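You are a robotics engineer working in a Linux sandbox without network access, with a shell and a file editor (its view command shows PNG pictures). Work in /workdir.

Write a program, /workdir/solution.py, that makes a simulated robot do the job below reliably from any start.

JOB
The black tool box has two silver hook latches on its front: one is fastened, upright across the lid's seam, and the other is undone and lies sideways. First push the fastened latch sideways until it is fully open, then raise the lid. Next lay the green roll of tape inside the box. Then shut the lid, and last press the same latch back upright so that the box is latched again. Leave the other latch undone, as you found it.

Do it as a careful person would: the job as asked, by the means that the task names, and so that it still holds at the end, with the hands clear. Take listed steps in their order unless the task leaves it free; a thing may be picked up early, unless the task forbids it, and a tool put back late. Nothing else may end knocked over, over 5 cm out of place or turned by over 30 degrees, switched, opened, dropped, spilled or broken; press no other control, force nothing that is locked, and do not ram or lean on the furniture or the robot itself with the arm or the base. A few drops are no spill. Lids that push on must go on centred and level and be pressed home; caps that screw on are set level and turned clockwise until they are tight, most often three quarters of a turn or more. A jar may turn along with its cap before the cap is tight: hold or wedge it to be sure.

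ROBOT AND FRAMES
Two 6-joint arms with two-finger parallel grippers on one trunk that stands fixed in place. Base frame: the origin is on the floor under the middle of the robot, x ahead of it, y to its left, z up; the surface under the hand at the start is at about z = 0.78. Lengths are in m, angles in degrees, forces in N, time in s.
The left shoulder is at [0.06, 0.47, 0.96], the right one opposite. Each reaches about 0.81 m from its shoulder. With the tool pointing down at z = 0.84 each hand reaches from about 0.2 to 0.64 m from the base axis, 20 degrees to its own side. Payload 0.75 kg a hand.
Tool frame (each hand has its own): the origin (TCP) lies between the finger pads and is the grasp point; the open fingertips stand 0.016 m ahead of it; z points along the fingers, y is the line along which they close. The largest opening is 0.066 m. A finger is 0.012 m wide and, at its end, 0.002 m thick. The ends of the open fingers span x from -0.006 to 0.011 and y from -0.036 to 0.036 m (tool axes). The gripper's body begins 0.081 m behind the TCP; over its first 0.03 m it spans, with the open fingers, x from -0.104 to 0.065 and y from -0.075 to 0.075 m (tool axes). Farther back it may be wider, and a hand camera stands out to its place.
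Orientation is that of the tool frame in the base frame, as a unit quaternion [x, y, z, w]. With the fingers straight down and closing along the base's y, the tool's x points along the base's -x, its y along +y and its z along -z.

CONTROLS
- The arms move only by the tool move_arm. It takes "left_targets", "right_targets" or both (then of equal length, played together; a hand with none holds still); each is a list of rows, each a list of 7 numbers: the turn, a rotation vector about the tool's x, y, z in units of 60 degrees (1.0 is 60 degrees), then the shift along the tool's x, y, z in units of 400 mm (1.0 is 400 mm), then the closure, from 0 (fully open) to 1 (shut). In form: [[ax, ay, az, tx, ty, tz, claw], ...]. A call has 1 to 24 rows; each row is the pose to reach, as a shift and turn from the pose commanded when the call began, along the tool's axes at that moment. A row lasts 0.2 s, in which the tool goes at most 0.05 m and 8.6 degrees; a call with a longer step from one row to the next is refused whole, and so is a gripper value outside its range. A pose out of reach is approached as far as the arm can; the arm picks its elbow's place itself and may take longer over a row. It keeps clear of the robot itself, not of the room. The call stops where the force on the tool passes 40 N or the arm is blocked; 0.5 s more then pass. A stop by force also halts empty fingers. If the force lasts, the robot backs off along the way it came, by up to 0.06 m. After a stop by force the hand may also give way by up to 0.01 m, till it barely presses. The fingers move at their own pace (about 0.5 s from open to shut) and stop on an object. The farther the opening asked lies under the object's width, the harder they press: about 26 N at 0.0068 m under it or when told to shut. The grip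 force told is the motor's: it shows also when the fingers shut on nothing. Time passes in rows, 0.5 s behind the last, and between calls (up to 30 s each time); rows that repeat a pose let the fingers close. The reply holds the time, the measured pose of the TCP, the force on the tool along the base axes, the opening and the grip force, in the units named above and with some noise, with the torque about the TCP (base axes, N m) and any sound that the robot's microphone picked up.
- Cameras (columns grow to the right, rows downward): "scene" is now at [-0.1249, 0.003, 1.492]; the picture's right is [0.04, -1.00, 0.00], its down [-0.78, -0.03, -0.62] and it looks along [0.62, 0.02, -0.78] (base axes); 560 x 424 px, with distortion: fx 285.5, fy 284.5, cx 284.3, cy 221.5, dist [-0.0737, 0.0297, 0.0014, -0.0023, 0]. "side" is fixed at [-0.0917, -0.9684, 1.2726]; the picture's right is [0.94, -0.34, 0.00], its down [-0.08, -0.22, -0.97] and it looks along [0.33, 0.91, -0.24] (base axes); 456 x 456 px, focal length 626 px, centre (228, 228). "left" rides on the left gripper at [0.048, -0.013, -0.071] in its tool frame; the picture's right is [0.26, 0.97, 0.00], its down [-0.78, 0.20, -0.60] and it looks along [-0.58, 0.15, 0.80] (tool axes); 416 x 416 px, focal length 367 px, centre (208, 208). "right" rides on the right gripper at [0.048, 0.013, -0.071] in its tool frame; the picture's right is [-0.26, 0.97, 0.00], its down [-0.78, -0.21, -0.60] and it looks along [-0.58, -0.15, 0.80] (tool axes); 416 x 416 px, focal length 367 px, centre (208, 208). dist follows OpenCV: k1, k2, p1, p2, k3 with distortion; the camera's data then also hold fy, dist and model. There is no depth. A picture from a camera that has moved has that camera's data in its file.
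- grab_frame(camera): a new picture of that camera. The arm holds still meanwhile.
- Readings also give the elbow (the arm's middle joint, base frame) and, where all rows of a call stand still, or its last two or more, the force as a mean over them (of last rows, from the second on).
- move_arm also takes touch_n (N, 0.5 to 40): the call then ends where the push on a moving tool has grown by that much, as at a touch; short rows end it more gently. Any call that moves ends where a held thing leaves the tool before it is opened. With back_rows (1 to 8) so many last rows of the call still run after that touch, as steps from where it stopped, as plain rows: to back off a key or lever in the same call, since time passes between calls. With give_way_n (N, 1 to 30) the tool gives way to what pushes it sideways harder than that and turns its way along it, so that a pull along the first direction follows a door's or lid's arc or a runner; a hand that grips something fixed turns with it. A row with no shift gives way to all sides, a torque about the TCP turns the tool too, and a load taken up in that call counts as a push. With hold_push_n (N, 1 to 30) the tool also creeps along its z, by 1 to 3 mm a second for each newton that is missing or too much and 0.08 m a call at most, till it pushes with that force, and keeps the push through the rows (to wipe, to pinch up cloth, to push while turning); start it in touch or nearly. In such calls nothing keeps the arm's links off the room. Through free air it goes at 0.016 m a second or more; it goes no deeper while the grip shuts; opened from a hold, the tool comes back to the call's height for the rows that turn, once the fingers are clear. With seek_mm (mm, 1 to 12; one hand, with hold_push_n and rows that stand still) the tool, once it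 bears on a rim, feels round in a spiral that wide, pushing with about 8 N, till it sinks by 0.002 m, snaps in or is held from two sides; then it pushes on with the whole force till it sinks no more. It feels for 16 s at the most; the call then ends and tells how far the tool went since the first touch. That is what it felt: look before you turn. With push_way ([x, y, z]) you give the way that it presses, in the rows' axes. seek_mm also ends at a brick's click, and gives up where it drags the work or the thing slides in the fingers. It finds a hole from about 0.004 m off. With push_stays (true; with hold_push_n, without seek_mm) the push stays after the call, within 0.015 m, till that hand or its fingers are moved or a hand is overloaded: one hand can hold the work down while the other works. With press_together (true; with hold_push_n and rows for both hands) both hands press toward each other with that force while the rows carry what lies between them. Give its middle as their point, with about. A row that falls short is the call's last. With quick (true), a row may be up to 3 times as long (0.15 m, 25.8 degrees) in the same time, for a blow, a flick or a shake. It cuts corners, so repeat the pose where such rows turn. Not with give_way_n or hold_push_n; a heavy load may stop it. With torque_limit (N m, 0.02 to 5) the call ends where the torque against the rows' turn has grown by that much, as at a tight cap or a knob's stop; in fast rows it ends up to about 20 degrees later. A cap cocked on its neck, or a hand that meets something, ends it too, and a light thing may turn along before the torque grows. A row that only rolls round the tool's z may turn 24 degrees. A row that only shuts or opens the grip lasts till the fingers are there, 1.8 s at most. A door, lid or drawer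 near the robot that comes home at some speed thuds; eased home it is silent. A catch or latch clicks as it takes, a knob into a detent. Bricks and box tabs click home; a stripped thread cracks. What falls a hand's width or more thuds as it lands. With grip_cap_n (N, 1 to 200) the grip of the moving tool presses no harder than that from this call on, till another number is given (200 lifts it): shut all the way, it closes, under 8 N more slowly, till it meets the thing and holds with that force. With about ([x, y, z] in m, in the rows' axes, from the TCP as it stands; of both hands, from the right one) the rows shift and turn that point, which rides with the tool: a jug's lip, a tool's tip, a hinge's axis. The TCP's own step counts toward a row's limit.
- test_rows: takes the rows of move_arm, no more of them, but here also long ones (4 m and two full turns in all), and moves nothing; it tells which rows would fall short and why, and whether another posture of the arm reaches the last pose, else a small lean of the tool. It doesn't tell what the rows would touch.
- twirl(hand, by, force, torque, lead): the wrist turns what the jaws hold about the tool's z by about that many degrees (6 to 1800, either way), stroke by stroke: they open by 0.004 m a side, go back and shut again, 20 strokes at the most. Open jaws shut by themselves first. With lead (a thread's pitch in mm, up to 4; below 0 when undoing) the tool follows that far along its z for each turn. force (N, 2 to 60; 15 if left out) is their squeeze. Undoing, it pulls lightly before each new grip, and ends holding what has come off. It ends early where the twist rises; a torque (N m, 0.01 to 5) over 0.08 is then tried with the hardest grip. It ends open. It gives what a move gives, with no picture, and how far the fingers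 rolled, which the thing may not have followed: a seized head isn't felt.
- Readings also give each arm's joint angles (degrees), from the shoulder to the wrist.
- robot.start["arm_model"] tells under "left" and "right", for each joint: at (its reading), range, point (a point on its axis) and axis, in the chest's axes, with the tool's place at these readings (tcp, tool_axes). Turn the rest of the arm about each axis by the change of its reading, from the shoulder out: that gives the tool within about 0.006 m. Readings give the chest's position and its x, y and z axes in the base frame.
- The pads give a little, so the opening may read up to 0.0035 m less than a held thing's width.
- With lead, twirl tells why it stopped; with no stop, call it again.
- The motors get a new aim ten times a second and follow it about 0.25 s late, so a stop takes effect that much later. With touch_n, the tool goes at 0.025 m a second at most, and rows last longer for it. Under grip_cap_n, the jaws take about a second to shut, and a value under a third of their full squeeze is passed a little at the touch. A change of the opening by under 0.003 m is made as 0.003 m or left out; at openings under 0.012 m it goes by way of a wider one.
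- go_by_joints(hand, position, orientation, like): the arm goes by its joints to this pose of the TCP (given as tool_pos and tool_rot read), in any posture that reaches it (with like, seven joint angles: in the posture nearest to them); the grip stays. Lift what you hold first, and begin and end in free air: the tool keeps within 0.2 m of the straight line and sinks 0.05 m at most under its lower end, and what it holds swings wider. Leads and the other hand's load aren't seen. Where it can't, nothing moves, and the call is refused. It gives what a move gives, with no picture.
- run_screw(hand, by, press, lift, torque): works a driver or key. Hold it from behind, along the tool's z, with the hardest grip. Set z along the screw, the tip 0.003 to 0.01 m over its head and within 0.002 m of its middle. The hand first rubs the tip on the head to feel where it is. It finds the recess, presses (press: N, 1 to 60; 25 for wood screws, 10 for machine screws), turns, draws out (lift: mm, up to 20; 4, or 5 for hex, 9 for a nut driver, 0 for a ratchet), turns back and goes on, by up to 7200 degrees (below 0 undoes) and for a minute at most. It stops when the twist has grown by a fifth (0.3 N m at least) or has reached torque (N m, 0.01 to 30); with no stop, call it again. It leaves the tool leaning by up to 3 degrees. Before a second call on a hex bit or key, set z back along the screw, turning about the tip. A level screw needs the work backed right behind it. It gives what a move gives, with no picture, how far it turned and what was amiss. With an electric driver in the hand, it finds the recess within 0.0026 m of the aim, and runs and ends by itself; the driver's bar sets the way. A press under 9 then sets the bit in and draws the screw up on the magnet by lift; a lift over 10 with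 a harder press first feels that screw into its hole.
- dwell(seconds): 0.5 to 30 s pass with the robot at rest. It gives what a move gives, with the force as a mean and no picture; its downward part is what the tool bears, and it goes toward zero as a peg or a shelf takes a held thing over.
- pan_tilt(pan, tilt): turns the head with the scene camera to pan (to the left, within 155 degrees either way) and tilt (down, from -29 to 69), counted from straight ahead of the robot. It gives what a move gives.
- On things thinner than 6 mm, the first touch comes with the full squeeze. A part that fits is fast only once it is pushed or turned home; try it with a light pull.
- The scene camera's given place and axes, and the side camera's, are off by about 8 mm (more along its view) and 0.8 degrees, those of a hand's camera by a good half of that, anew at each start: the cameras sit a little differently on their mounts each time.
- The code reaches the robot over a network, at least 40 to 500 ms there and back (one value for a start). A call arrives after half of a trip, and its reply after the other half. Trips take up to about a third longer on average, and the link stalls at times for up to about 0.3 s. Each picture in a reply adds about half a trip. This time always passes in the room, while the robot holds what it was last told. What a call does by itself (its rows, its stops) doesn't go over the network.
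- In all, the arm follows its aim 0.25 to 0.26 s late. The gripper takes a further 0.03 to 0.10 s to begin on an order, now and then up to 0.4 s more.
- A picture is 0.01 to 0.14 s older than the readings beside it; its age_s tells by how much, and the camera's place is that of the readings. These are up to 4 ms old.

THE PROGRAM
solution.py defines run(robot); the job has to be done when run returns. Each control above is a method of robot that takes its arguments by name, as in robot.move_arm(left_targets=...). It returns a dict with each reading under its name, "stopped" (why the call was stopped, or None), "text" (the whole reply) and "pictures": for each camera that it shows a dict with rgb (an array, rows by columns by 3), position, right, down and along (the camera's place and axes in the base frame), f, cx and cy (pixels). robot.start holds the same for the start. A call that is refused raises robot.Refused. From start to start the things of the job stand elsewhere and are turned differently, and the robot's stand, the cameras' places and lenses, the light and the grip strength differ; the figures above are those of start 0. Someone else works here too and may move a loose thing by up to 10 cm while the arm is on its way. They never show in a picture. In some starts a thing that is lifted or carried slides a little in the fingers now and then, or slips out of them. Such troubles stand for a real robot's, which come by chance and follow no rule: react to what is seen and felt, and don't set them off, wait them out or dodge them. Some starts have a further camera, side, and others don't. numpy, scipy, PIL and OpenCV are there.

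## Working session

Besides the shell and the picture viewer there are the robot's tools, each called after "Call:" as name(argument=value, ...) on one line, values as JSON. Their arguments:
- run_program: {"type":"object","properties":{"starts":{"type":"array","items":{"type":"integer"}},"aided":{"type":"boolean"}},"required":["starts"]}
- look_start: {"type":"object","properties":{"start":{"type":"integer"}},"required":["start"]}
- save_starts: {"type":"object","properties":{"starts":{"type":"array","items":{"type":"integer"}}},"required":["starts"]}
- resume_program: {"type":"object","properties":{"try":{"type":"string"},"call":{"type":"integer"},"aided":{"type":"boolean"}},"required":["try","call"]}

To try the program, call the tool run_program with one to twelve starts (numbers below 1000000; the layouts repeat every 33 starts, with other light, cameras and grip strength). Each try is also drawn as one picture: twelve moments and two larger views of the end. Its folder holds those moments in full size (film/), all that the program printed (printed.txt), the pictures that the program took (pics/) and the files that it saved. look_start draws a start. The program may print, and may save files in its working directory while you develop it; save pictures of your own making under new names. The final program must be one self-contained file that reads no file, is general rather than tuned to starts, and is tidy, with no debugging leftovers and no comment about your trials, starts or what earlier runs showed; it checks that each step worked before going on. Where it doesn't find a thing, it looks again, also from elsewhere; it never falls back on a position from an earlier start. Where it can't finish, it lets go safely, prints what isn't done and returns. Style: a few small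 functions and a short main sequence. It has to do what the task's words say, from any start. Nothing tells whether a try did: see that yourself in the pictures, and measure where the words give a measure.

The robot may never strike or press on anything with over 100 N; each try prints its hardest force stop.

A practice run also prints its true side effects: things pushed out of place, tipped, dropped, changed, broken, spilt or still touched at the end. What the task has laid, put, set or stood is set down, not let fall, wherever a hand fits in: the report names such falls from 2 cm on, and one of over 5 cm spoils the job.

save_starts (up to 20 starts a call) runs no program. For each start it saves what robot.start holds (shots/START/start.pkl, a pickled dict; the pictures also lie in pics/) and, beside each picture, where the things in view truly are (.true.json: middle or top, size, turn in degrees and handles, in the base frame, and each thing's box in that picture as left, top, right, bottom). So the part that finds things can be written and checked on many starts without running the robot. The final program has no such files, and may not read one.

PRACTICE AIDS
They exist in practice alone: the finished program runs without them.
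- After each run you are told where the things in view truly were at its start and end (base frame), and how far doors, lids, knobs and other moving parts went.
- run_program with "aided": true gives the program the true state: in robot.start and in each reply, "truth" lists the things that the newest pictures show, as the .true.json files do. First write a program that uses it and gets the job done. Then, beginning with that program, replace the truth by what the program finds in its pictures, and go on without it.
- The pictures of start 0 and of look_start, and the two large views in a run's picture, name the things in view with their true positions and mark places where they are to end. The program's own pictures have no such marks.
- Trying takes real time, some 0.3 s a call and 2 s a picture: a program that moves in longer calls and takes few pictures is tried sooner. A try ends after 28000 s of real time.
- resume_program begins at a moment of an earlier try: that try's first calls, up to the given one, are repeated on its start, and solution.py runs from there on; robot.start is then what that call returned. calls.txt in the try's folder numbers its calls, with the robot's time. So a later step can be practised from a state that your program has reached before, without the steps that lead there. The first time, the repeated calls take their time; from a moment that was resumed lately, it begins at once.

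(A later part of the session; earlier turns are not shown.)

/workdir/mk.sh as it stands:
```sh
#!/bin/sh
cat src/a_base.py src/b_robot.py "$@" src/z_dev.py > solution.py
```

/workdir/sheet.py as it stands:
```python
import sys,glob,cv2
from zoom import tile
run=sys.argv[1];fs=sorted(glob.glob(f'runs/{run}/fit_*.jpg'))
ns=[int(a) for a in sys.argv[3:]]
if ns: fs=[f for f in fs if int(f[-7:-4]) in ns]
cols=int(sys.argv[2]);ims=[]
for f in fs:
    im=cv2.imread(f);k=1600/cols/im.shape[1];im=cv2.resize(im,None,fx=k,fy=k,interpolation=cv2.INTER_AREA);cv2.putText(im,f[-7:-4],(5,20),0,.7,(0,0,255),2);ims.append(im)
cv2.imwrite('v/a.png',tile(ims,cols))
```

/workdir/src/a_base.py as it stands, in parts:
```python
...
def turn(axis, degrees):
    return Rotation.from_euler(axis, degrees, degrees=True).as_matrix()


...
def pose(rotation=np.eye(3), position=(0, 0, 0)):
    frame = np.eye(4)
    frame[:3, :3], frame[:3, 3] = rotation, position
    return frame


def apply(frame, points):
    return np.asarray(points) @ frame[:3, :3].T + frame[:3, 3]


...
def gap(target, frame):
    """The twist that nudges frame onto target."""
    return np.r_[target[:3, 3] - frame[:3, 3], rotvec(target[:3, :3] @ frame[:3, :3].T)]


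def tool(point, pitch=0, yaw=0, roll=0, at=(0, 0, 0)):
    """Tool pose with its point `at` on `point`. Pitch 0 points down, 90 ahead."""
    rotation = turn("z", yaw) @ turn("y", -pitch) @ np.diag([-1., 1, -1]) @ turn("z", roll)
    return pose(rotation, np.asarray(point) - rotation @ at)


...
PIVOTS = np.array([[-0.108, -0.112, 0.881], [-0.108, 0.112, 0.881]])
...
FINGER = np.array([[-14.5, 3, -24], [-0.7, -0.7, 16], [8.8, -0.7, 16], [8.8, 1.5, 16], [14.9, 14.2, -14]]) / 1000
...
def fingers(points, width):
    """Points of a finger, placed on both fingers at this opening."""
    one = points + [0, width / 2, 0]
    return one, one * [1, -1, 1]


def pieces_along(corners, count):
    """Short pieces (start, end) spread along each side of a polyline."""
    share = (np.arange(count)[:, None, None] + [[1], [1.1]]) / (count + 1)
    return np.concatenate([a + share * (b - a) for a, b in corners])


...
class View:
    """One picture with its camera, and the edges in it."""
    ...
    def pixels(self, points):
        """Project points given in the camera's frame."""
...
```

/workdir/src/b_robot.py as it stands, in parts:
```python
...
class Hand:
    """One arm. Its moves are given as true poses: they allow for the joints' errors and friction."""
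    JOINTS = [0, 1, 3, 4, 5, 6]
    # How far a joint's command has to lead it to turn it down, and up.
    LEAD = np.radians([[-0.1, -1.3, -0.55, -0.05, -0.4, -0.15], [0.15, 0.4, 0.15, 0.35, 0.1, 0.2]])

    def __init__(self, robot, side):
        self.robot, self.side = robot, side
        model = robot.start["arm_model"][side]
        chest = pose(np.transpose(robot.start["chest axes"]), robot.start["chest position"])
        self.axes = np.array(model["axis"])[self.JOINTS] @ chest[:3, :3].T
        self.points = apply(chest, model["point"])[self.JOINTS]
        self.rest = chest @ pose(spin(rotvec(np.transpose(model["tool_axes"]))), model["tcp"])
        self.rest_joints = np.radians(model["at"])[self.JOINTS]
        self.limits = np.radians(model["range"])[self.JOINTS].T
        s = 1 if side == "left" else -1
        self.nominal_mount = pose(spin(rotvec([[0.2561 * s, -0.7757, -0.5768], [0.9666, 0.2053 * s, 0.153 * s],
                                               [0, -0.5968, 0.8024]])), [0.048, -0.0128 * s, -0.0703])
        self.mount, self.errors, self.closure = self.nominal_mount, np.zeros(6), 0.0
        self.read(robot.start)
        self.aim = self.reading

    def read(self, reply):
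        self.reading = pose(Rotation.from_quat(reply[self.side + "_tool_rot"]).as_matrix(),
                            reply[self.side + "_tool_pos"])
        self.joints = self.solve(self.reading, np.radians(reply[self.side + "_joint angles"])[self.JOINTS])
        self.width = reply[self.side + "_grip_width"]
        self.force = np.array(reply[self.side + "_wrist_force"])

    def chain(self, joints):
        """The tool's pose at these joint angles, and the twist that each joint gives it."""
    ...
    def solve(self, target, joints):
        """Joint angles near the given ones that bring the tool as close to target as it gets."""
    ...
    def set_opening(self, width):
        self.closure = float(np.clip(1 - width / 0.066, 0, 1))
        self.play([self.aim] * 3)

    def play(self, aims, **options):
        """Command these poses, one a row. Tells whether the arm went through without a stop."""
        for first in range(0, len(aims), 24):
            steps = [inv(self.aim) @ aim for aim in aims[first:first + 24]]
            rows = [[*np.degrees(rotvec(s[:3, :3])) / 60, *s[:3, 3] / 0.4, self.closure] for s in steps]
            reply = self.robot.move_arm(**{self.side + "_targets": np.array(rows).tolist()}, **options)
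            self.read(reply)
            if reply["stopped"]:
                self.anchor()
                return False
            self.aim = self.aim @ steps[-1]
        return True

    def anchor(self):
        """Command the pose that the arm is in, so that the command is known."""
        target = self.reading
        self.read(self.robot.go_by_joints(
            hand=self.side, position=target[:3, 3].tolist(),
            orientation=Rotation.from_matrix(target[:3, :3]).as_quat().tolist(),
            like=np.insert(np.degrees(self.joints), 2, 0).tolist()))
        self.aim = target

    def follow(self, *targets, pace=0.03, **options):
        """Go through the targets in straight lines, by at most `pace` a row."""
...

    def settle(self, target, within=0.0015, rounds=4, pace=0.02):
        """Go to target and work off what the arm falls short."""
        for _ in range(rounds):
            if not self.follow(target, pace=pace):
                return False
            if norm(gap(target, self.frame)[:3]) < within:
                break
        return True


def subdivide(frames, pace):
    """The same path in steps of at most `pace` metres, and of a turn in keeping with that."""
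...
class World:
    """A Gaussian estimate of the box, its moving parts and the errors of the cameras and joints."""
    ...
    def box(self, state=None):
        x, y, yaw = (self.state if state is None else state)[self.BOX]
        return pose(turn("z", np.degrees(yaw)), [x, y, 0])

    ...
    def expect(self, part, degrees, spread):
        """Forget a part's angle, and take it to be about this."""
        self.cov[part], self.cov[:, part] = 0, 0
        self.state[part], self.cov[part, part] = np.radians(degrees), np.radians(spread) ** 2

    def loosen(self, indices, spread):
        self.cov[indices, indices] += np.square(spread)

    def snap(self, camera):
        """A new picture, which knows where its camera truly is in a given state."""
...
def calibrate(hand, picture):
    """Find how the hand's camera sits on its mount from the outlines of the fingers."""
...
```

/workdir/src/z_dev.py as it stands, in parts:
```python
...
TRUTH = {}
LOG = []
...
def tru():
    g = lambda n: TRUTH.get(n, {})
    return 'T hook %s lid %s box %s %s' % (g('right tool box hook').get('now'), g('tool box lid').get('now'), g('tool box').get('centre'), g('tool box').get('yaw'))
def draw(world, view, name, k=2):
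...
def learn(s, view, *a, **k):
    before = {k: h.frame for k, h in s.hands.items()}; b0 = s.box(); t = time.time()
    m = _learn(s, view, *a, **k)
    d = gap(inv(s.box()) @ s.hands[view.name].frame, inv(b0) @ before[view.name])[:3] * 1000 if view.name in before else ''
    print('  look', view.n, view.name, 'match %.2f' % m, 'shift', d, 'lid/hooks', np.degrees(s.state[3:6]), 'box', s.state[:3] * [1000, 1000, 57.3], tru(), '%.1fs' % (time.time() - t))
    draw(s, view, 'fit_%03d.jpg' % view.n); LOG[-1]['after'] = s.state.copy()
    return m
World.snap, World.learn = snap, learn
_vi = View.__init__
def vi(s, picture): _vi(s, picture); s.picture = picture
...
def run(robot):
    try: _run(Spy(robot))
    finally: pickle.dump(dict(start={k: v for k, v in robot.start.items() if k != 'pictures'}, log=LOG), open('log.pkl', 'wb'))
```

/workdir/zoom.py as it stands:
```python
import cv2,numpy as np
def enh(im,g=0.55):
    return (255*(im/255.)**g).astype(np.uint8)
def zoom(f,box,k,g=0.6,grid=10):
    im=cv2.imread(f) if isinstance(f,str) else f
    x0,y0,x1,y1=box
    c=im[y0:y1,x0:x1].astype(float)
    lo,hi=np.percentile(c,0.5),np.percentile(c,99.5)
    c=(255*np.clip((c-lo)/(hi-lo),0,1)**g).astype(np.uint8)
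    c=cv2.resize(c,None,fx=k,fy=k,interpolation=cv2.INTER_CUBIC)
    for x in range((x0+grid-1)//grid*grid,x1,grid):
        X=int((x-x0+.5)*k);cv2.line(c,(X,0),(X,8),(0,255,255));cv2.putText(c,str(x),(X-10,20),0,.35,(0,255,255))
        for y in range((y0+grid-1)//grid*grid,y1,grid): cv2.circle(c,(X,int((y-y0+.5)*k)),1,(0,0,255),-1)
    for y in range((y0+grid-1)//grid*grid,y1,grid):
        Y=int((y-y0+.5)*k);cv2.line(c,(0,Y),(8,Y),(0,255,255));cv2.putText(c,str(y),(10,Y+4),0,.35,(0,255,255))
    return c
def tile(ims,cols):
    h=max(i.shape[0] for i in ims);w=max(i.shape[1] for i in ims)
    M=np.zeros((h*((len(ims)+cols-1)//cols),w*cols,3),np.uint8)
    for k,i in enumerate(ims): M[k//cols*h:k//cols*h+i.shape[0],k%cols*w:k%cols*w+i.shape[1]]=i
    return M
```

Call:
run_program(starts=[0], aided=true)

```text
start 0: the program ran to its end; ended at 84 s after 73 calls; force stops 0; side effects: none; picture: runs/007_start0/film.png
truly, at the start (base frame, m): right tool box hook middle [0.279, 0.032, 0.905], turned to 0.0 degrees (shut 0.0, open 90.0); tool box lid middle [0.388, 0.15, 0.947], turned to -0.0 degrees (shut 0.0, open 105.0); insulating tape middle [0.409, -0.116, 0.789], turned -10.0 degrees; left tool box hook middle [0.279, 0.238, 0.875], turned to 90.0 degrees (shut 0.0, open 90.0); tool box middle [0.39, 0.15, 0.841], turned -90.0 degrees; spare heating element middle [0.578, 0.109, 0.793], turned 60.0 degrees; steel parts dish middle [0.57, 0.28, 0.801], turned -90.0 degrees; stick of solder middle [0.59, 0.17, 0.782], turned -84.0 degrees; soldering iron rest middle [0.569, -0.03, 0.8], turned -90.0 degrees
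truly, at the end (base frame, m): right tool box hook middle [0.278, 0.001, 0.905], turned to 0.0 degrees (shut 0.0, open 90.0); tool box lid middle [0.381, 0.124, 0.947], turned to -0.0 degrees (shut 0.0, open 105.0); insulating tape middle [0.409, -0.116, 0.789], turned -10.0 degrees; left tool box hook middle [0.269, 0.206, 0.875], turned to 90.0 degrees (shut 0.0, open 90.0); tool box middle [0.383, 0.124, 0.841], turned -87.0 degrees; soldering iron rest middle [0.573, -0.034, 0.8], turned -86.0 degrees; spare heating element middle [0.578, 0.109, 0.793], turned 60.0 degrees; new pointed soldering bit middle [0.586, 0.05, 0.783], turned -90.0 degrees; stick of solder middle [0.59, 0.17, 0.782], turned -84.0 degrees
truly, parts that move: right tool box hook turns from 0 (shut) to 90 (open) degrees: 0 at the start, 0 to 57.5 on the way, 0 at the end; tool box lid turns from 0 (shut) to 105 (open) degrees: -0 at the start, -0 to -0 on the way, -0 at the end; left tool box hook turns from 0 (shut) to 90 (open) degrees: 90 at the start, 90 to 90 on the way, 90 at the end
. ] lag [ 2.  -2.  24.5] F [  1.9 -20.7  -7.9] T hook 57.5 lid -0.0 box [0.383, 0.113, 0.841] -86.0
60 -39 9 tip off/a/b [  9.4 -39.1  -2.7] lag [ 2.2 -2.5 29.9] F [  1.9 -21.3  -9.3] T hook 56.1 lid -0.0 box [0.383, 0.113, 0.841] -86.0
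  look 58 left match 0.84 shift [-0.3  0.4  0.4] lid/hooks [-0.  55.8 90. ] box [393.6 116.2   4.6] T hook 56.0 lid -0.0 box [0.383, 0.113, 0.841] -86.0 0.7s
       tip off/a/b [  9.9 -38.9  -2.1] lag [ 2.2 -2.5 29.9] F [  1.9 -21.3  -9.3] T hook 56.0 lid -0.0 box [0.383, 0.113, 0.841] -86.0
50 -37 15 tip off/a/b [ 11.2 -34.1   4.5] lag [ 3.2 -3.2 31.5] F [ -0.1  -8.7 -11.2] T hook 46.5 lid -0.0 box [0.383, 0.113, 0.841] -86.0
40 -34 21 tip off/a/b [ 11.7 -32.8  13.5] lag [ 5.2 -2.7 28.7] F [ -0.7 -19.9  -9.5] T hook 37.2 lid -0.0 box [0.383, 0.113, 0.841] -86.0
30 -29 27 tip off/a/b [  9.4 -29.8  21.8] lag [ 4.9  0.1 27.8] F [  0.9 -20.6  -7.4] T hook 28.3 lid -0.0 box [0.383, 0.113, 0.841] -86.0
  look 62 left match 0.88 shift [-0.2  0.1  0.3] lid/hooks [-0. 28. 90.] box [393.6 116.1   4.7] T hook 28.1 lid -0.0 box [0.383, 0.113, 0.841] -86.0 0.8s
       tip off/a/b [  9.6 -29.8  22.2] lag [ 4.9  0.1 27.8] F [  0.9 -20.6  -7.4] T hook 28.1 lid -0.0 box [0.383, 0.113, 0.841] -86.0
20 -24 32 tip off/a/b [  8.5 -22.3  28.6] lag [ 2.8  1.9 22.3] F [  1.1 -20.7  -7. ] T hook 16.9 lid -0.0 box [0.383, 0.113, 0.841] -86.0
10 -18 35 tip off/a/b [  9.6 -18.3  31.6] lag [-0.7 -2.3 21.6] F [  1.9 -21.9  -6.2] T hook 10.8 lid -0.0 box [0.383, 0.113, 0.841] -86.0
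0 -12 38 tip off/a/b [ 10.2 -13.4  35.9] lag [ 0.1 -0.6 23.3] F [  2.  -20.1  -6.5] T hook 2.8 lid -0.0 box [0.383, 0.113, 0.841] -86.0
  look 66 left match 0.89 shift [ 0.3 -0.2  0.5] lid/hooks [-0.   2.8 90. ] box [393.  116.6   4.9] T hook 2.8 lid -0.0 box [0.383, 0.113, 0.841] -86.0 0.8s
       tip off/a/b [ 10.  -13.7  36.2] lag [ 0.1 -0.6 23.3] F [  2.  -20.1  -6.5] T hook 2.8 lid -0.0 box [0.383, 0.113, 0.841] -86.0
-10 -5 40 tip off/a/b [10.9 -6.3 41.1] lag [ 1.6  0.8 22.8] F [  1.7 -23.6  -8.4] T hook -0.0 lid -0.0 box [0.383, 0.118, 0.841] -87.0
-20 2 40 tip off/a/b [10.5  1.3 44.2] lag [ 3.   1.4 20.8] F [ -0.1 -23.3  -5.5] T hook -0.0 lid -0.0 box [0.383, 0.124, 0.841] -87.0
  look 73 left match 0.86 shift [  1.4 -14.7  -0. ] lid/hooks [-0.  -0.1 90. ] box [394.1 123.6   3.3] T hook 0.0 lid -0.0 box [0.383, 0.124, 0.841] -87.0 0.8s
       tip off/a/b [ 47.7 -39.1  40.2] lag [-0.5 -1.5 23.1] F [  0.8 -12.3  -6.1] T hook 0.0 lid -0.0 box [0.383, 0.124, 0.841] -87.0
```

```bash
cd /workdir && head -40 runs/007_start0/printed.txt | sed 's/lid.hooks//; s/lid -0.0//'
```

```text
cal 1.0
cal 1.0
  look 6 scene match 0.95 shift   [-0.  0. 90.] box [375.4 150.7   1.4] T hook 0.0  box [0.39, 0.15, 0.841] -90.0 0.5s
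  look 8 left match 0.91 shift [-25.5 -15.5   1.8]  [ 0.  0. 90.] box [387.8 153.1   0.8] T hook 0.0  box [0.39, 0.15, 0.841] -90.0 0.8s
  look 12 left match 0.88 shift [-2.9  4.7 -1.7]  [-0. -0. 90.] box [393.2 149.6   0.3] T hook 0.0  box [0.39, 0.15, 0.841] -90.0 0.7s
  look 17 left match 0.86 shift [ 0.2  0.8 -0.1]  [-0. -0. 90.] box [393.4 149.5   0.2] T hook 0.0  box [0.39, 0.15, 0.841] -90.0 0.8s
tip off/a/b [29.8 11.1 42.6] lag [-0.5 -3.3 24.7] F [ 1.3 -0.8 -8.2] T hook 0.0  box [0.39, 0.15, 0.841] -90.0
  look 22 left match 0.89 shift [-0.  -0.  -0.1]  [ 0. -0. 90.] box [393.3 149.7   0.2] T hook 0.0  box [0.39, 0.15, 0.841] -90.0 0.8s
tip off/a/b [14.6  6.2 38.9] lag [-0.4 -2.1 21.9] F [ 3.1 -6.6 -7.7] T hook 0.0  box [0.39, 0.15, 0.841] -90.0
-10 -1 42 tip off/a/b [13.9  1.2 37.6] lag [-0.3 -6.7  5.2] F [-3.2 15.4  3.3] T hook 0.0  box [0.39, 0.15, 0.841] -90.0
0 -8 41 tip off/a/b [13.5 -5.2 36.3] lag [-2.6 -6.6  5.4] F [-2.7 20.7  1.2] T hook 0.0  box [0.389, 0.144, 0.841] -89.0
  look 25 left match 0.89 shift [ 0.4  7.  -0.4]  [ 0.   0.7 90. ] box [393.4 145.4   0.7] T hook 0.0  box [0.389, 0.144, 0.841] -89.0 0.8s
       tip off/a/b [13.   1.7 36. ] lag [-2.6 -6.6  5.4] F [-2.7 20.7  1.2] T hook 0.0  box [0.389, 0.144, 0.841] -89.0
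10 -15 38 tip off/a/b [ 13.6 -12.5  32.4] lag [-4.2 -6.8  7.3] F [-2. 22.  0.] T hook 0.0  box [0.386, 0.133, 0.841] -88.0
20 -21 35 tip off/a/b [ 18.3 -23.8  29.7] lag [ 0.8 -3.8  6.6] F [-2.2 16.4  1.3] T hook 0.0  box [0.385, 0.131, 0.841] -88.0
30 -27 30 tip off/a/b [ 12.9 -24.8  25.8] lag [ 4.7 -3.9  7.7] F [-7.7 20.9  1.3] T hook 1.1  box [0.385, 0.131, 0.841] -88.0
  look 29 left match 0.85 shift [ 1.  15.4  0.3]  [ 0.   1.6 90. ] box [393.8 134.4   1.6] T hook 1.1  box [0.385, 0.131, 0.841] -88.0 0.7s
       tip off/a/b [11.8 -9.5 26.1] lag [ 4.7 -3.9  7.7] F [-7.7 20.9  1.3] T hook 1.1  box [0.385, 0.131, 0.841] -88.0
40 -31 25 tip off/a/b [ 11.  -28.5  17.8] lag [ 3.3 -5.  10.3] F [-5.7 23.9 -0.4] T hook 27.3  box [0.385, 0.125, 0.841] -87.0
50 -35 19 tip off/a/b [ 10.3 -35.6  16.4] lag [ 1.6 -6.8  9.7] F [-4.  19.5  1.8] T hook 32.6  box [0.384, 0.121, 0.841] -87.0
60 -37 12 tip off/a/b [ 10.  -38.7  11.7] lag [ 3.6 -4.2  7.2] F [-5.  21.2  3. ] T hook 43.0  box [0.384, 0.12, 0.841] -87.0
  look 33 left match 0.87 shift [-1.9 13.7 -0.2]  [ 0.  43.4 90. ] box [394.2 123.7   3. ] T hook 43.2  box [0.384, 0.12, 0.841] -87.0 0.7s
       tip off/a/b [ 11.3 -25.4  11.5] lag [ 3.6 -4.2  7.2] F [-5.  21.2  3. ] T hook 43.2  box [0.384, 0.12, 0.841] -87.0
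70 -38 5 tip off/a/b [ 11.  -33.8   0.3] lag [ 3.1 -4.4  7.1] F [-5.8 24.8  1.9] T hook 55.6  box [0.384, 0.116, 0.841] -86.0
80 -38 -1 tip off/a/b [ 10.2 -36.9  -0. ] lag [ 3.8 -5.6  9.6] F [-6.1 20.4  3.3] T hook 56.1  box [0.383, 0.114, 0.841] -86.0
90 -36 -8 tip off/a/b [  7.9 -38.3  -2.5] lag [ 2.3 -0.6  4.2] F [-0.6 -3.1  6.3] T hook 57.5  box [0.383, 0.113, 0.841] -86.0
  look 37 left match 0.91 shift [-1.8  9.2 -0.7]  [ 0.  58.3 90. ] box [394.6 117.7   3.8] T hook 57.5  box [0.383, 0.113, 0.841] -86.0 0.7s
       tip off/a/b [  9.4 -29.3  -3.2] lag [ 2.3 -0.6  4.2] F [-0.6 -3.1  6.3] T hook 57.5  box [0.383, 0.113, 0.841] -86.0
100 -34 -14 tip off/a/b [ 11.  -32.2 -17.9] lag [ 2.8 -2.4  7.1] F [-2.9 19.8  1.4] T hook 57.5  box [0.383, 0.113, 0.841] -86.0
110 -31 -20 tip off/a/b [  9.6 -28.7 -23.3] lag [ 2.5 -3.6 21.7] F [  1.9 -18.1  -1.9] T hook 57.5  box [0.383, 0.113, 0.841] -86.0
  look 44 left match 0.85 shift [-4.6  0.   1.3]  [ 0.  55.8 90. ] box [395.5 117.2   4.2] T hook 57.5  box [0.383, 0.113, 0.841] -86.0 0.7s
       tip off/a/b [ 56.8 -34.4   2.3] lag [1.1 0.9 4. ] F [0.6 6.5 3.1] T hook 57.5  box [0.383, 0.113, 0.841] -86.0
  look 49 left match 0.86 shift [ 2.9 -0.2 -3.8]  [ 0.  58.2 90. ] box [394.4 117.7   4.2] T hook 57.5  box [0.383, 0.113, 0.841] -86.0 0.8s
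       tip off/a/b [ 37.9 -37.4 -34.1] lag [-0.5 -6.3 27.5] F [ 0.9  0.5 -8.9] T hook 57.5  box [0.383, 0.113, 0.841] -86.0
  look 51 left match 0.80 shift [1.7 1.1 0.9]  [ 0.  58.1 90. ] box [394.1 116.6   4.2] T hook 57.5  box [0.383, 0.113, 0.841] -86.0 0.7s
       tip off/a/b [  7.8 -36.9 -31.4] lag [ 1.5 -4.4 21.8] F [  0.2 -21.2  -7.9] T hook 57.5  box [0.383, 0.113, 0.841] -86.0
100 -35 -18 tip off/a/b [  9.9 -34.9 -27.2] lag [ 0.3 -4.1 23.1] F [  3.4 -19.4  -8. ] T hook 57.5  box [0.383, 0.113, 0.841] -86.0
90 -38 -12 tip off/a/b [ 10.  -34.1 -23.8] lag [ 0.5 -6.8 25.3] F [ 0.9  2.6 -6.9] T hook 57.5  box [0.383, 0.113, 0.841] -86.0
  look 54 left match 0.79 shift [-0.2 -0.2 -0. ]  [ 0. 58. 90.] box [394.  116.5   4.3] T hook 57.5  box [0.383, 0.113, 0.841] -86.0 2.2s
       tip off/a/b [ 10.3 -34.3 -23.8] lag [ 0.5 -6.8 25.3] F [ 0.9  2.6 -6.9] T hook 57.5  box [0.383, 0.113, 0.841] -86.0
```

```bash
cd /workdir && python3 sheet.py 007_start0 3 22 25 29 33 37 51; cat runs/007_start0/calls.txt | head -40 | cut -c1-150
```

```text
1 0.9 s go_by_joints
2 1.9 s go_by_joints
3 4.7 s move_arm
4 6.8 s move_arm
5 7.9 s pan_tilt
6 8.0 s grab_frame
7 12.0 s move_arm
8 12.0 s grab_frame
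9 15.1 s move_arm
10 16.1 s move_arm
11 17.0 s move_arm
12 17.1 s grab_frame
13 19.3 s move_arm
14 20.2 s move_arm
15 21.2 s move_arm
16 22.2 s move_arm
17 22.2 s grab_frame
18 24.0 s move_arm
19 25.0 s move_arm
20 26.0 s move_arm
21 27.0 s move_arm
22 27.0 s grab_frame
23 29.0 s move_arm
24 30.2 s move_arm
25 30.2 s grab_frame
26 32.6 s move_arm
27 33.8 s move_arm
28 35.0 s move_arm
29 35.0 s grab_frame
30 37.6 s move_arm
31 38.7 s move_arm
32 39.7 s move_arm
33 39.8 s grab_frame
34 41.9 s move_arm
35 42.9 s move_arm
36 43.8 s move_arm
37 43.9 s grab_frame
38 45.8 s move_arm
39 46.8 s move_arm
40 48.1 s move_arm
```

View /workdir/v/a.png

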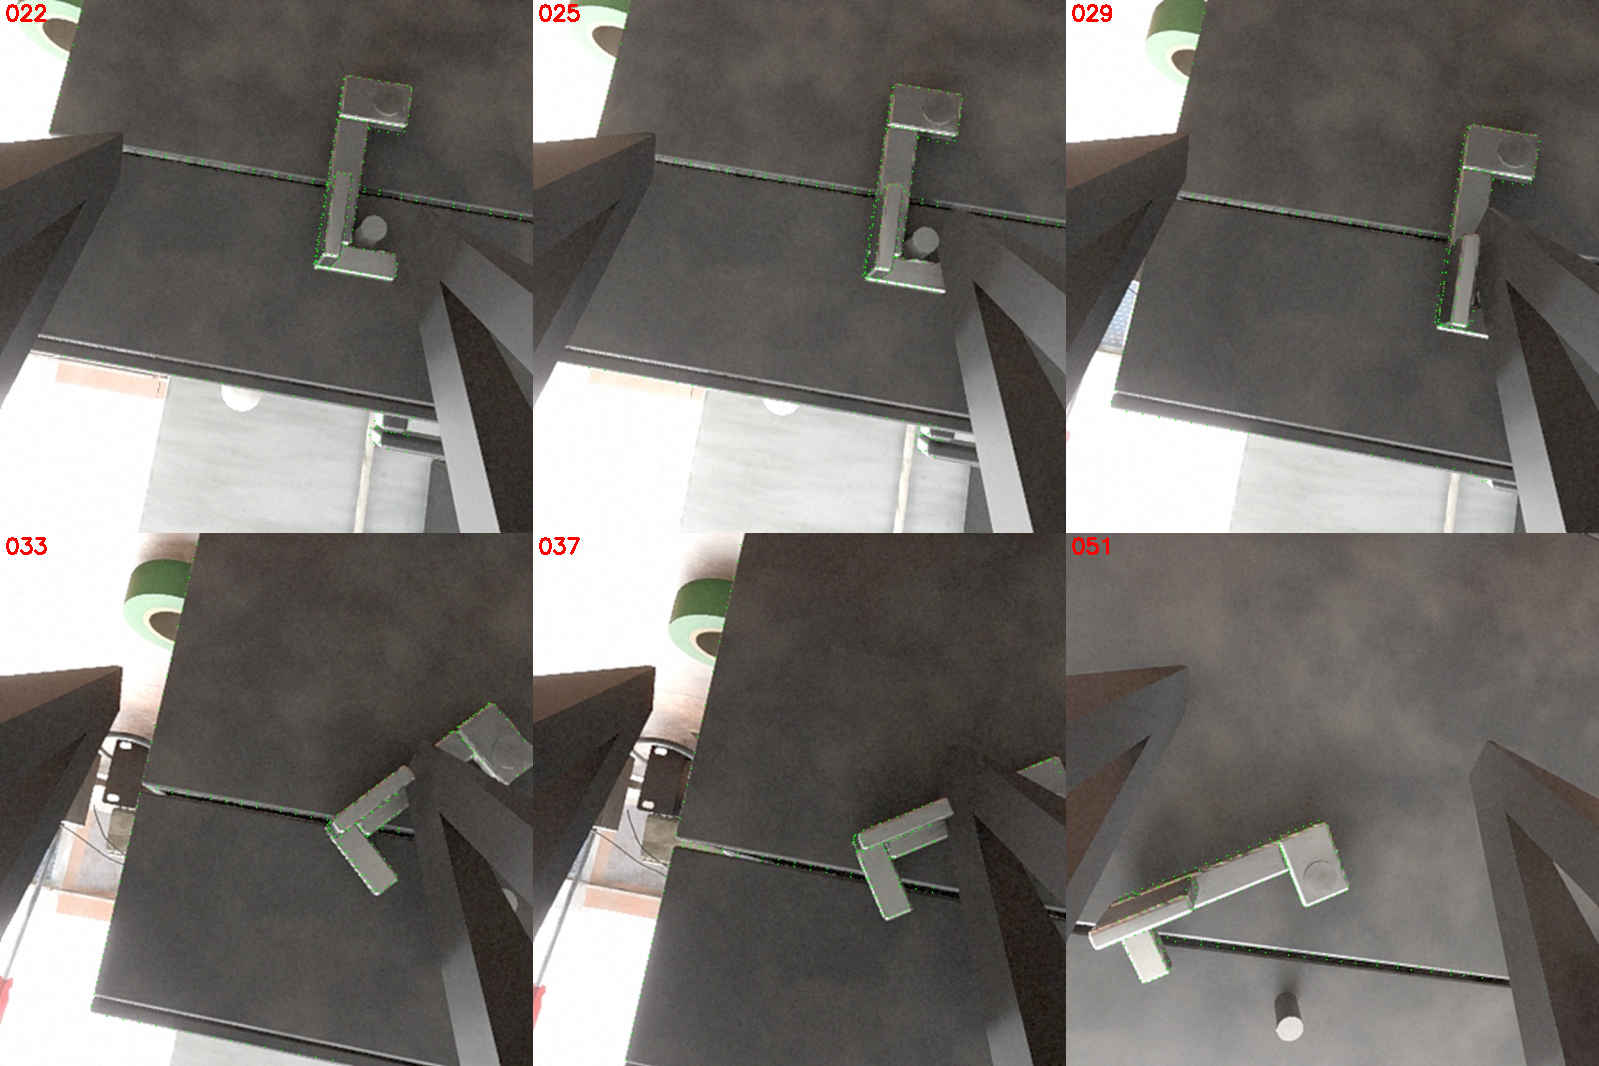

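```bash
cd /workdir && cat > off.py <<'EOF'
import pickle,sys
exec(open('src/a_base.py').read());exec(open('src/b_robot.py').read())
from zoom import tile
np.set_printoptions(precision=1,suppress=True,linewidth=190)
class Fake:
    def __init__(s,start): s.start=start
    def grab_frame(s,camera): return {'pictures':{camera:s.pic}}
def load(run): return pickle.load(open(f'runs/{run}/log.pkl','rb'))
def restore(D,e,after=False):
    r=Fake(D['start']);w=World(r);w.state=e['state'].copy();w.cov=e['cov'].copy();r.pic=e['picture']
    for k,h in w.hands.items():
        h.joints,h.mount,h.width=e['hands'][k]['joints'],e['hands'][k]['mount'],e['hands'][k]['width']
    v=w.snap(e['camera'])
    if after: w.state=e.get('after',e['state']).copy()
    for k,h in w.hands.items(): h.errors=w.state[w.ERRORS[k]]
    return w,v
def entry(D,n): return [e for e in D['log'] if e['n']==n][0]
def crop(v,c,r,k,pts=(),g=.6):
    im=v.rgb[...,::-1];x0,y0=int(c[0]-r),int(c[1]-r)
    a=cv2.getRectSubPix(np.ascontiguousarray(im),(2*r,2*r),(x0+r-.5,y0+r-.5)).astype(float);lo,hi=np.percentile(a,[.5,97])
    a=cv2.resize((255*np.clip((a-lo)/(hi-lo),0,1)**g).astype(np.uint8),None,fx=k,fy=k,interpolation=cv2.INTER_CUBIC)
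    for P,col in pts:
        for u,w in P: cv2.circle(a,(int((u-x0+.5)*k),int((w-y0+.5)*k)),1,col,-1)
    return a
EOF
cat > t1.py <<'EOF'
exec(open('off.py').read())
ims=[]
for run,ns in (('007_start0',(22,25,51,17)),('006_start0',(22,29,66,71))):
    D=load(run)
    for n in ns:
        w,v=restore(D,entry(D,n),True);h=w.hands['left'];B=inv(v.camera(w.state))@w.box()
        t=np.linspace(0,6.28,24)
        P=[(v.pixels(apply(B,PIVOTS[0]+np.c_[0*t+.004-o,.003*np.cos(t),.036+.003*np.sin(t)])),c) for o,c in ((.011,(0,255,0)),)]
        F=np.concatenate([pieces_along(list(zip(o,o[1:])),20)[:,0] for o in fingers(FINGER,h.width)]);P.append((v.pixels(apply(inv(h.mount),F)),(0,0,255)))
        c=P[0][0].mean(0) if run[2]=='7' else v.pixels(apply(inv(h.mount),[0.004,0,.016]))
        ims.append(crop(v,c,40,5,P));print(h.width)
cv2.imwrite('v/a.png',tile(ims,4))
EOF
python3 t1.py
```

```text
0.0659
0.0659
0.0659
0.0659
0.0
0.0
0.0
0.0
```

View /workdir/v/a.png

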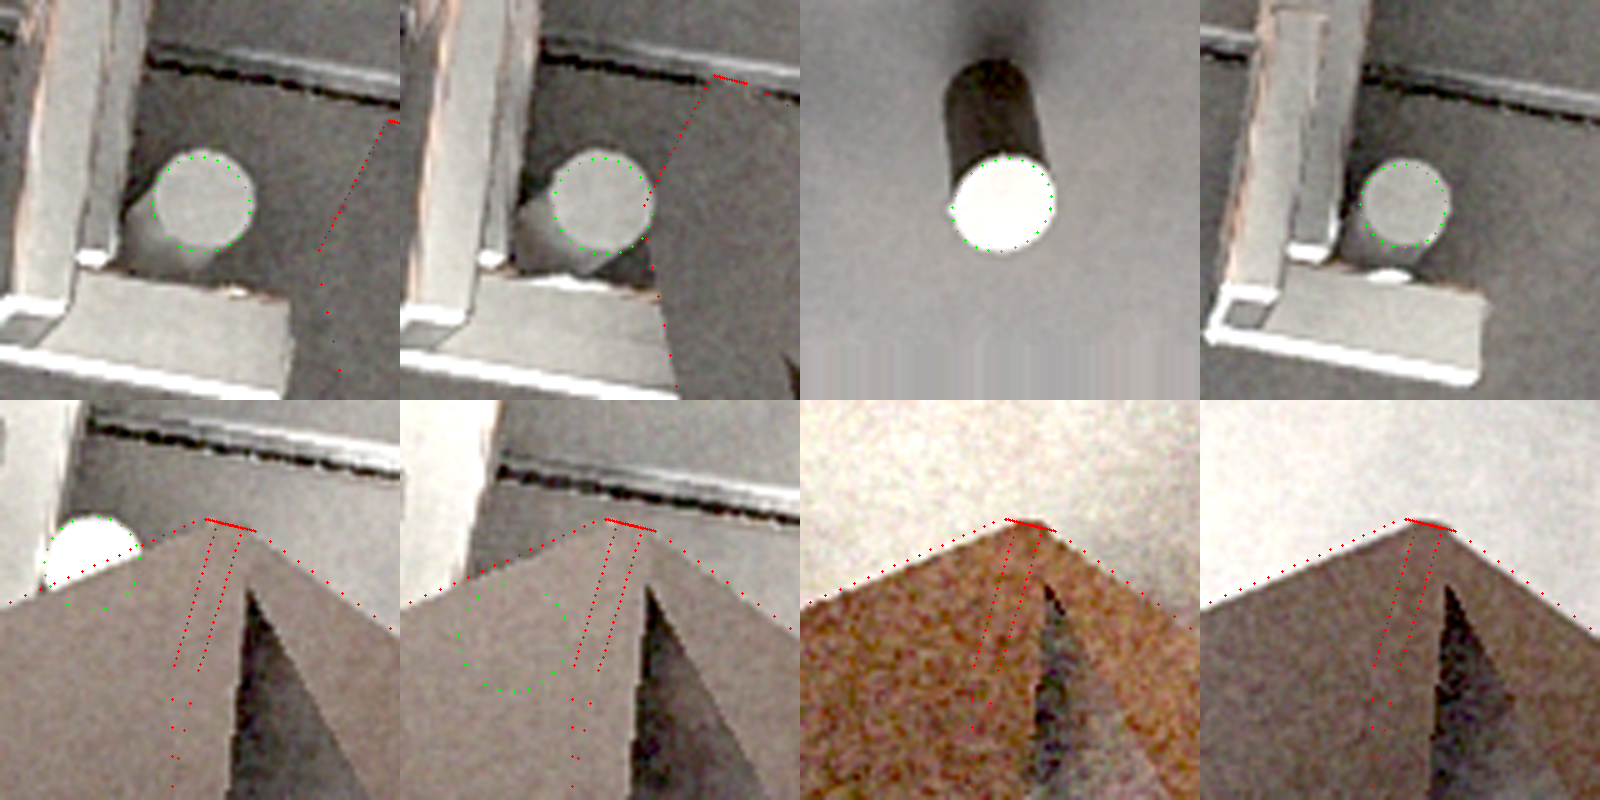

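```bash
cd /workdir && cat > t2.py <<'EOF'
exec(open('off.py').read())
np.set_printoptions(precision=2)
S=pickle.load(open('shots/0/start.pkl','rb'));h=Hand(Fake(S),'left')
A=[];B=[]
for p,R,r in pickle.load(open('runs/005_start0/lag.pkl','rb'))[:-1]:
    h.read(r);A.append(h.solve(pose(R,p),h.joints)-h.joints);B.append(h.chain(h.joints)[1].T@np.r_[h.force,r['left_wrist_torque']])
A=np.array(A);B=np.array(B)
for j in range(6):
    c=np.polyfit(A[:,j],B[:,j],1);print(j,c,np.corrcoef(A[:,j],B[:,j])[0,1].round(2),'torque range',B[:,j].min().round(2),B[:,j].max().round(2))
EOF
python3 t2.py
cat > x2.py <<'EOF'

def run(robot):
    world = World(robot); left, right = world.hands['left'], world.hands['right']
    for h in (left, right):
        m, h.mount = calibrate(h, robot.start['pictures'][h.side]); print('cal', m); h.anchor()
    right.follow(tool([0.25, -0.33, 1.08])); left.follow(tool([0.25, 0.36, 1.12]))
    robot.pan_tilt(pan=5, tilt=52)
    world.look('scene')
    TIP = np.array([-0.0007, 0.0325, 0.016])
    def at(off, a, b, pitch=45, yaw=-10, roll=0):
        return world.box() @ tool(PIVOTS[0] + [0.004 - off / 1000, a / 1000, b / 1000], pitch, yaw, roll, at=TIP)
    def where():
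        p = (apply(inv(world.box()) @ left.frame, TIP) - PIVOTS[0]) * 1000
        return 'tip off/a/b %s lag %s F %s %s' % (np.array([4 - p[0], p[1], p[2]]), gap(left.aim, left.reading)[:3] * 1000, left.force, tru())
    def look():
        world.loosen([0, 1, 2], [.002, .003, .01]); world.look('left'); print('      ', where())
    left.follow(tool([0.15, 0.2, 1.1], 20), at(160, 60, 110, 20, 0)); world.look('left')
    left.settle(at(70, 20, 50)); world.look('left')
    for pitch,yaw,b in ((45,-10,42),(30,-10,42),(65,-10,42),(45,-25,42)):
        left.settle(at(20, 30, b,pitch,yaw)); world.look('left')
        left.follow(at(-5, 30, b,pitch,yaw),pace=.005); print(pitch,yaw); look()
        left.follow(at(-4, 30, b,pitch,yaw),pace=.005); look()
        left.follow(at(20, 30, b,pitch,yaw))
EOF
./mk.sh x2.py
```

```text
0 [ 1.43 -0.3 ] 0.0 torque range -2.46 2.49
1 [-94.93  -0.07] -0.82 torque range -2.5 4.07
2 [-359.53   -0.83] -0.89 torque range -3.65 4.1
3 [60.01 -0.17] 0.33 torque range -0.77 1.31
4 [15.51  0.39] 0.06 torque range -2.62 2.69
5 [-4.2   0.01] -0.22 torque range -0.13 0.13
```

Call:
run_program(starts=[0], aided=true)

```text
start 0: the program ran to its end; ended at 62 s after 51 calls; force stops 0; side effects: none; picture: runs/008_start0/film.png
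truly, at the start (base frame, m): right tool box hook middle [0.279, 0.032, 0.905], turned to 0.0 degrees (shut 0.0, open 90.0); tool box lid middle [0.388, 0.15, 0.947], turned to -0.0 degrees (shut 0.0, open 105.0); insulating tape middle [0.409, -0.116, 0.789], turned -10.0 degrees; left tool box hook middle [0.279, 0.238, 0.875], turned to 90.0 degrees (shut 0.0, open 90.0); tool box middle [0.39, 0.15, 0.841], turned -90.0 degrees; spare heating element middle [0.578, 0.109, 0.793], turned 60.0 degrees; steel parts dish middle [0.57, 0.28, 0.801], turned -90.0 degrees; stick of solder middle [0.59, 0.17, 0.782], turned -84.0 degrees; soldering iron rest middle [0.569, -0.03, 0.8], turned -90.0 degrees
truly, at the end (base frame, m): right tool box hook middle [0.295, 0.027, 0.905], turned to 0.0 degrees (shut 0.0, open 90.0); tool box lid middle [0.401, 0.148, 0.947], turned to -0.0 degrees (shut 0.0, open 105.0); insulating tape middle [0.409, -0.116, 0.789], turned -10.0 degrees; tool box middle [0.403, 0.148, 0.841], turned -89.0 degrees; spare heating element middle [0.578, 0.109, 0.793], turned 60.0 degrees; new pointed soldering bit middle [0.586, 0.05, 0.783], turned -90.0 degrees; soldering iron rest middle [0.587, -0.028, 0.8], turned -89.0 degrees; stick of solder middle [0.59, 0.17, 0.782], turned -84.0 degrees; spare fuse carrier middle [0.683, 0.06, 0.787], turned -80.0 degrees
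truly, parts that move: right tool box hook turns from 0 (shut) to 90 (open) degrees: 0 at the start, 0 to 0 on the way, 0 at the end; tool box lid turns from 0 (shut) to 105 (open) degrees: -0 at the start, -0 to -0 on the way, -0 at the end; left tool box hook turns from 0 (shut) to 90 (open) degrees: 90 at the start, 90 to 90 on the way, 90 at the end
T hook 0.0 lid -0.0 box [0.39, 0.15, 0.841] -90.0
  look 22 left match 0.96 shift [-4.3  0.2  0.1] lid/hooks [ 0.  0. 90.] box [395.2 148.1   0.5] T hook 0.0 lid -0.0 box [0.394, 0.15, 0.841] -90.0 0.7s
       tip off/a/b [ 4.4 28.9 35.5] lag [15.5  2.7 22.3] F [-8.8 -3.  -6.7] T hook 0.0 lid -0.0 box [0.394, 0.15, 0.841] -90.0
  look 28 left match 0.92 shift [ 3.  -0.5  0.5] lid/hooks [ 0.  0. 90.] box [396.6 147.6   0.2] T hook 0.0 lid -0.0 box [0.394, 0.15, 0.841] -90.0 0.7s
30 -10
  look 30 left match 0.87 shift [-0.5  0.4  0. ] lid/hooks [-0.  0. 90.] box [397.1 147.5   0. ] T hook 0.0 lid -0.0 box [0.394, 0.15, 0.841] -90.0 0.8s
       tip off/a/b [ 3.8 29.1 34.1] lag [ 8.6 -2.5  7.8] F [-9.4 14.3  1. ] T hook 0.0 lid -0.0 box [0.394, 0.15, 0.841] -90.0
  look 32 left match 0.85 shift [-0.6  0.2  0.1] lid/hooks [-0.  0. 90.] box [397.5 147.3  -0. ] T hook 0.0 lid -0.0 box [0.394, 0.15, 0.841] -90.0 0.8s
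       tip off/a/b [ 4.3 26.4 35.8] lag [15.9  1.3 23. ] F [-9.1 -2.4 -4.5] T hook 0.0 lid -0.0 box [0.394, 0.15, 0.841] -90.0
  look 38 left match 0.89 shift [-2.2 -0.1 -2. ] lid/hooks [-0.  0. 90.] box [398.8 146.4  -0.3] T hook 0.0 lid -0.0 box [0.394, 0.15, 0.841] -90.0 0.6s
65 -10
  look 40 left match 0.85 shift [-0.2  0.4 -0.2] lid/hooks [-0.  0. 90.] box [399.  146.2  -0.3] T hook 0.0 lid -0.0 box [0.394, 0.15, 0.841] -90.0 0.6s
       tip off/a/b [ 4.4 24.6 37.5] lag [10.7  1.2  4.3] F [-11.7   8.    3.3] T hook 0.0 lid -0.0 box [0.394, 0.15, 0.841] -90.0
  look 42 left match 0.85 shift [-6.   3.   0.3] lid/hooks [-0.  0. 90.] box [401.4 143.7   0.1] T hook 0.0 lid -0.0 box [0.399, 0.149, 0.841] -89.0 0.6s
       tip off/a/b [ 4.1 30.  39.4] lag [13.2  3.7 18. ] F [-9.1 -1.8 -4.4] T hook 0.0 lid -0.0 box [0.399, 0.149, 0.841] -89.0
  look 46 left match 0.85 shift [0.6 0.3 0.9] lid/hooks [-0.  0. 90.] box [401.5 143.4   0.1] T hook 0.0 lid -0.0 box [0.399, 0.149, 0.841] -89.0 0.6s
45 -25
  look 48 left match 0.85 shift [ 0.4  0.2 -0.2] lid/hooks [-0.  0. 90.] box [401.4 143.6   0. ] T hook 0.0 lid -0.0 box [0.399, 0.149, 0.841] -89.0 0.7s
       tip off/a/b [ 4.9 26.4 33.6] lag [10.5  0.5  7.3] F [-12.4  12.5   0.5] T hook 0.0 lid -0.0 box [0.399, 0.149, 0.841] -89.0
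  look 50 left match 0.89 shift [-5.1  2.3  0.3] lid/hooks [-0.  0. 90.] box [403.2 141.6   0.4] T hook 0.0 lid -0.0 box [0.403, 0.148, 0.841] -89.0 0.7s
       tip off/a/b [ 4.8 29.2 35.2] lag [14.3  3.5 23.1] F [-9.2 -2.2 -6.6] T hook 0.0 lid -0.0 box [0.403, 0.148, 0.841] -89.0
```

```bash
cd /workdir && cat > t2.py <<'EOF'
exec(open('off.py').read())
np.set_printoptions(precision=2)
S=pickle.load(open('shots/0/start.pkl','rb'));h=Hand(Fake(S),'left')
A=[];B=[];JJ=[]
for p,R,r in pickle.load(open('runs/005_start0/lag.pkl','rb'))[:-1]:
    h.read(r);A.append(h.solve(pose(R,p),h.joints)-h.joints);B.append(np.r_[h.force,r['left_wrist_torque']]);JJ.append(h.chain(h.joints)[1])
A=np.array(A);B=np.array(B)
X=np.c_[A,np.ones(len(A))];M=np.linalg.lstsq(X,B,rcond=None)[0];print('res',(X@M-B).std(0));J=np.mean(JJ,0)
print(-(J.T@M[:6].T))
print(M[:6].T/57.3)
print(J)
EOF
python3 t2.py
```

```text
res [0.74 2.89 0.59 0.07 0.05 0.11]
[[ -86.64   57.02 -124.54  -21.33   58.13   56.79]
 [  23.94  110.28  166.21    4.25  -15.3   -58.61]
 [ 285.32  -35.91  317.9    98.46 -167.26  -64.84]
 [ 104.09    1.37   93.17   51.49  -51.73   -4.45]
 [ 155.98  -81.26   92.17   47.86  -40.82    1.2 ]
 [   7.06    0.15   -4.09   11.2    -0.42   10.  ]]
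[[  2.97  -0.12  -1.19   1.63   0.41   2.69]
 [-16.75   6.81 -13.25  -6.06  10.5    1.8 ]
 [ -0.35   4.94   6.23  -0.08  -1.16  -2.5 ]
 [ -0.06   0.01   0.2    0.08  -0.56  -0.12]
 [ -0.1   -0.01  -0.08  -0.22   0.43   0.12]
 [ -0.23   0.     0.37  -0.15  -0.77  -0.44]]
[[-0.43 -0.   -0.   -0.08  0.09  0.  ]
 [-0.15  0.03  0.3   0.08  0.17  0.  ]
 [ 0.   -0.43 -0.29 -0.12  0.05  0.  ]
 [ 0.    1.    1.   -0.01  0.49 -0.74]
 [ 0.    0.01  0.01  0.82 -0.49  0.19]
 [-1.    0.   -0.    0.57  0.72  0.64]]
```

```bash
cd /workdir && python3 - <<'EOF'
s=open('src/b_robot.py').read()
s=s.replace('''    # How far a joint's command has to lead it to turn it down, and up.
    LEAD = np.radians([[-0.1, -1.3, -0.55, -0.05, -0.4, -0.15], [0.15, 0.4, 0.15, 0.35, 0.1, 0.2]])
''','''    # Friction: a joint turns only once its command leads it by this much, besides its sag.
    PLAY = np.radians([0.18, 0.9, 0.42, 0.2, 0.3, 0.2])
''')
s=s.replace('''        self.aim = self.reading

    def read''','''        self.aim, self.sag = self.reading, np.zeros(6)

    def read''')
i=s.index('    def anchor');j=s.index('    def settle')
s=s[:i]+'''    def lead(self):
        return self.solve(self.aim, self.joints) - self.joints

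    def follow(self, *targets, pace=0.03, **options):
        """Go through the targets in straight lines, by at most `pace` a row."""
        joints, turned_at, way, lead, aims = self.joints, self.joints, np.zeros(6), self.lead(), [self.aim]
        for target in subdivide([self.frame, *targets], pace)[1:]:
            wanted = self.solve(target, joints + self.errors) - self.errors
            moves = np.abs(wanted - joints) > np.radians(0.06)
            turned_at = np.where(moves & (way * (wanted - joints) <= 0), joints, turned_at)
            way, joints = np.where(moves, np.sign(wanted - joints), way), np.where(moves, wanted, joints)
            lead = np.where(way, self.sag + way * self.PLAY, lead)
            aims.append(self.chain(np.clip(wanted + lead, *self.limits))[0])
        went = self.play(subdivide(aims, 0.045)[1:] + aims[-1:], **options)
        lead, turned = self.lead(), went & (way * (self.joints - turned_at) > np.radians(0.15))
        self.sag = np.where(turned, lead - way * self.PLAY, self.sag.clip(lead - self.PLAY, lead + self.PLAY))
        return went

'''+s[j:]
s=s.replace('''                self.anchor()
''','''                self.aim, self.sag = self.reading, np.zeros(6)
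''')
open('src/b_robot.py','w').write(s)
s=open('src/z_dev.py').read()
s=s.replace("_vi = View.__init__","""MOVES = []
_follow = Hand.follow
def follow(s, *t, **k):
    q0 = s.joints.copy(); r = _follow(s, *t, **k)
    MOVES.append(dict(n=s.robot.n, side=s.side, q0=q0, q=s.joints.copy(), lead=s.lead(), F=s.force, err=gap(s.frame, t[-1]), sag=s.sag.copy()))
    return r
Hand.follow = follow
_vi = View.__init__""").replace("log=LOG)","log=LOG, moves=MOVES)")
s=s.replace("'T hook %s lid %s box %s %s'","'T h %s l %s b %s %s'").replace("g('tool box').get('centre'), g","g('tool box').get('centre',[0,0])[:2], g")
s=s.replace("'lid/hooks', np.degrees(s.state[3:6]), 'box', s.state[:3] * [1000, 1000, 57.3], tru(), '%.1fs' % (time.time() - t))","np.degrees(s.state[3:5]), s.state[:3] * [1000, 1000, 57.3], tru())")
open('src/z_dev.py','w').write(s)
EOF
cat > x3.py <<'EOF'

def heading(hand, point):
    return np.degrees(np.arctan2(*(point[:2] - hand.points[0, :2])[::-1]))

def run(robot):
    world = World(robot); left, right = world.hands['left'], world.hands['right']
    for h in (left, right):
        m, h.mount = calibrate(h, robot.start['pictures'][h.side]); print('cal', m)
    right.follow(tool([0.25, -0.33, 1.08])); left.follow(tool([0.25, 0.36, 1.12]))
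    robot.pan_tilt(pan=5, tilt=52)
    world.look('scene')
    TIP = np.array([-0.0035, 0.0335, 0.0193])
    def at(off, a, b, pitch=45, yaw=-10, roll=0):
        return world.box() @ tool(PIVOTS[0] + [0.004 - off / 1000, a / 1000, b / 1000], pitch, yaw, roll, at=TIP)
    def where():
        p = (apply(inv(world.box()) @ left.frame, TIP) - PIVOTS[0]) * 1000
        return 'tip %s lag %s F %s %s' % (np.array([4 - p[0], p[1], p[2]]), gap(left.aim, left.reading)[:3] * 1000, left.force, tru())
    def look():
        world.loosen([0, 1, 2], [.002, .003, .01]); world.expect(4, TRUTH['right tool box hook']['now'], 3); world.look('left'); print('      ', where())
    left.follow(tool([0.15, 0.2, 1.1], 20), at(160, 60, 110, 20, 0)); world.look('left')
    spot = apply(world.box(), [0.02, -0.16, 0.9595]); yaw = heading(right, spot)
    END = [0.0088, 0, 0.016]
    right.follow(tool(spot + [0, -0.04, 0.1], 20, yaw, at=END)); world.look('right')
    right.settle(tool(spot + [0, 0, 0.03], 30, yaw, at=END)); world.look('right')
    right.set_opening(0)
    right.follow(tool(spot + [0, 0, -0.002], 30, yaw, at=END), pace=0.005)
    def rw(): print('right', (apply(right.frame, END) - spot) * 1000, np.degrees(right.lead()), right.force, tru())
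    rw()
    r = robot.move_arm(right_targets=[[0] * 6 + [1]] * 20, hold_push_n=12, push_way=(right.aim[:3, :3].T @ [0, 0, -1]).tolist(), push_stays=True); right.read(r); rw()
    left.settle(at(65, 20, 50)); look()
    left.settle(at(25, 10, 45)); look()
    left.settle(at(13.5, 4, 44.5)); look()
    for th in range(0, 111, 10):
        a, b = (turn('x', th) @ [0, -8, 38])[1:]
        left.follow(at(np.interp(th, [15, 45], [13.5, 9]), a, b + 6.5), pace=0.005); print(th, round(a), round(b+6.5), where())
        if th % 30 == 0: look()
    left.settle(at(50, -35, 10)); look()
    TIP[1] *= -1
    left.settle(at(35, -38, -28, 60, 5)); look()
    left.settle(at(8, -38, -33, 60, 5)); look()
    for th in range(100, -11, -10):
        a, b = (turn('x', th) @ [0, -12, 38])[1:]
        left.follow(at(8, a, b - 13 * np.sin(np.radians(th)), 60, 5), pace=0.005); print(th, round(a), round(b), where())
        if th % 30 == 0: look()
    left.settle(at(50, -25, 40, 60, 5)); look()
    right.read(robot.last); rw()
EOF
./mk.sh x3.py
```

```text
(no output)
```

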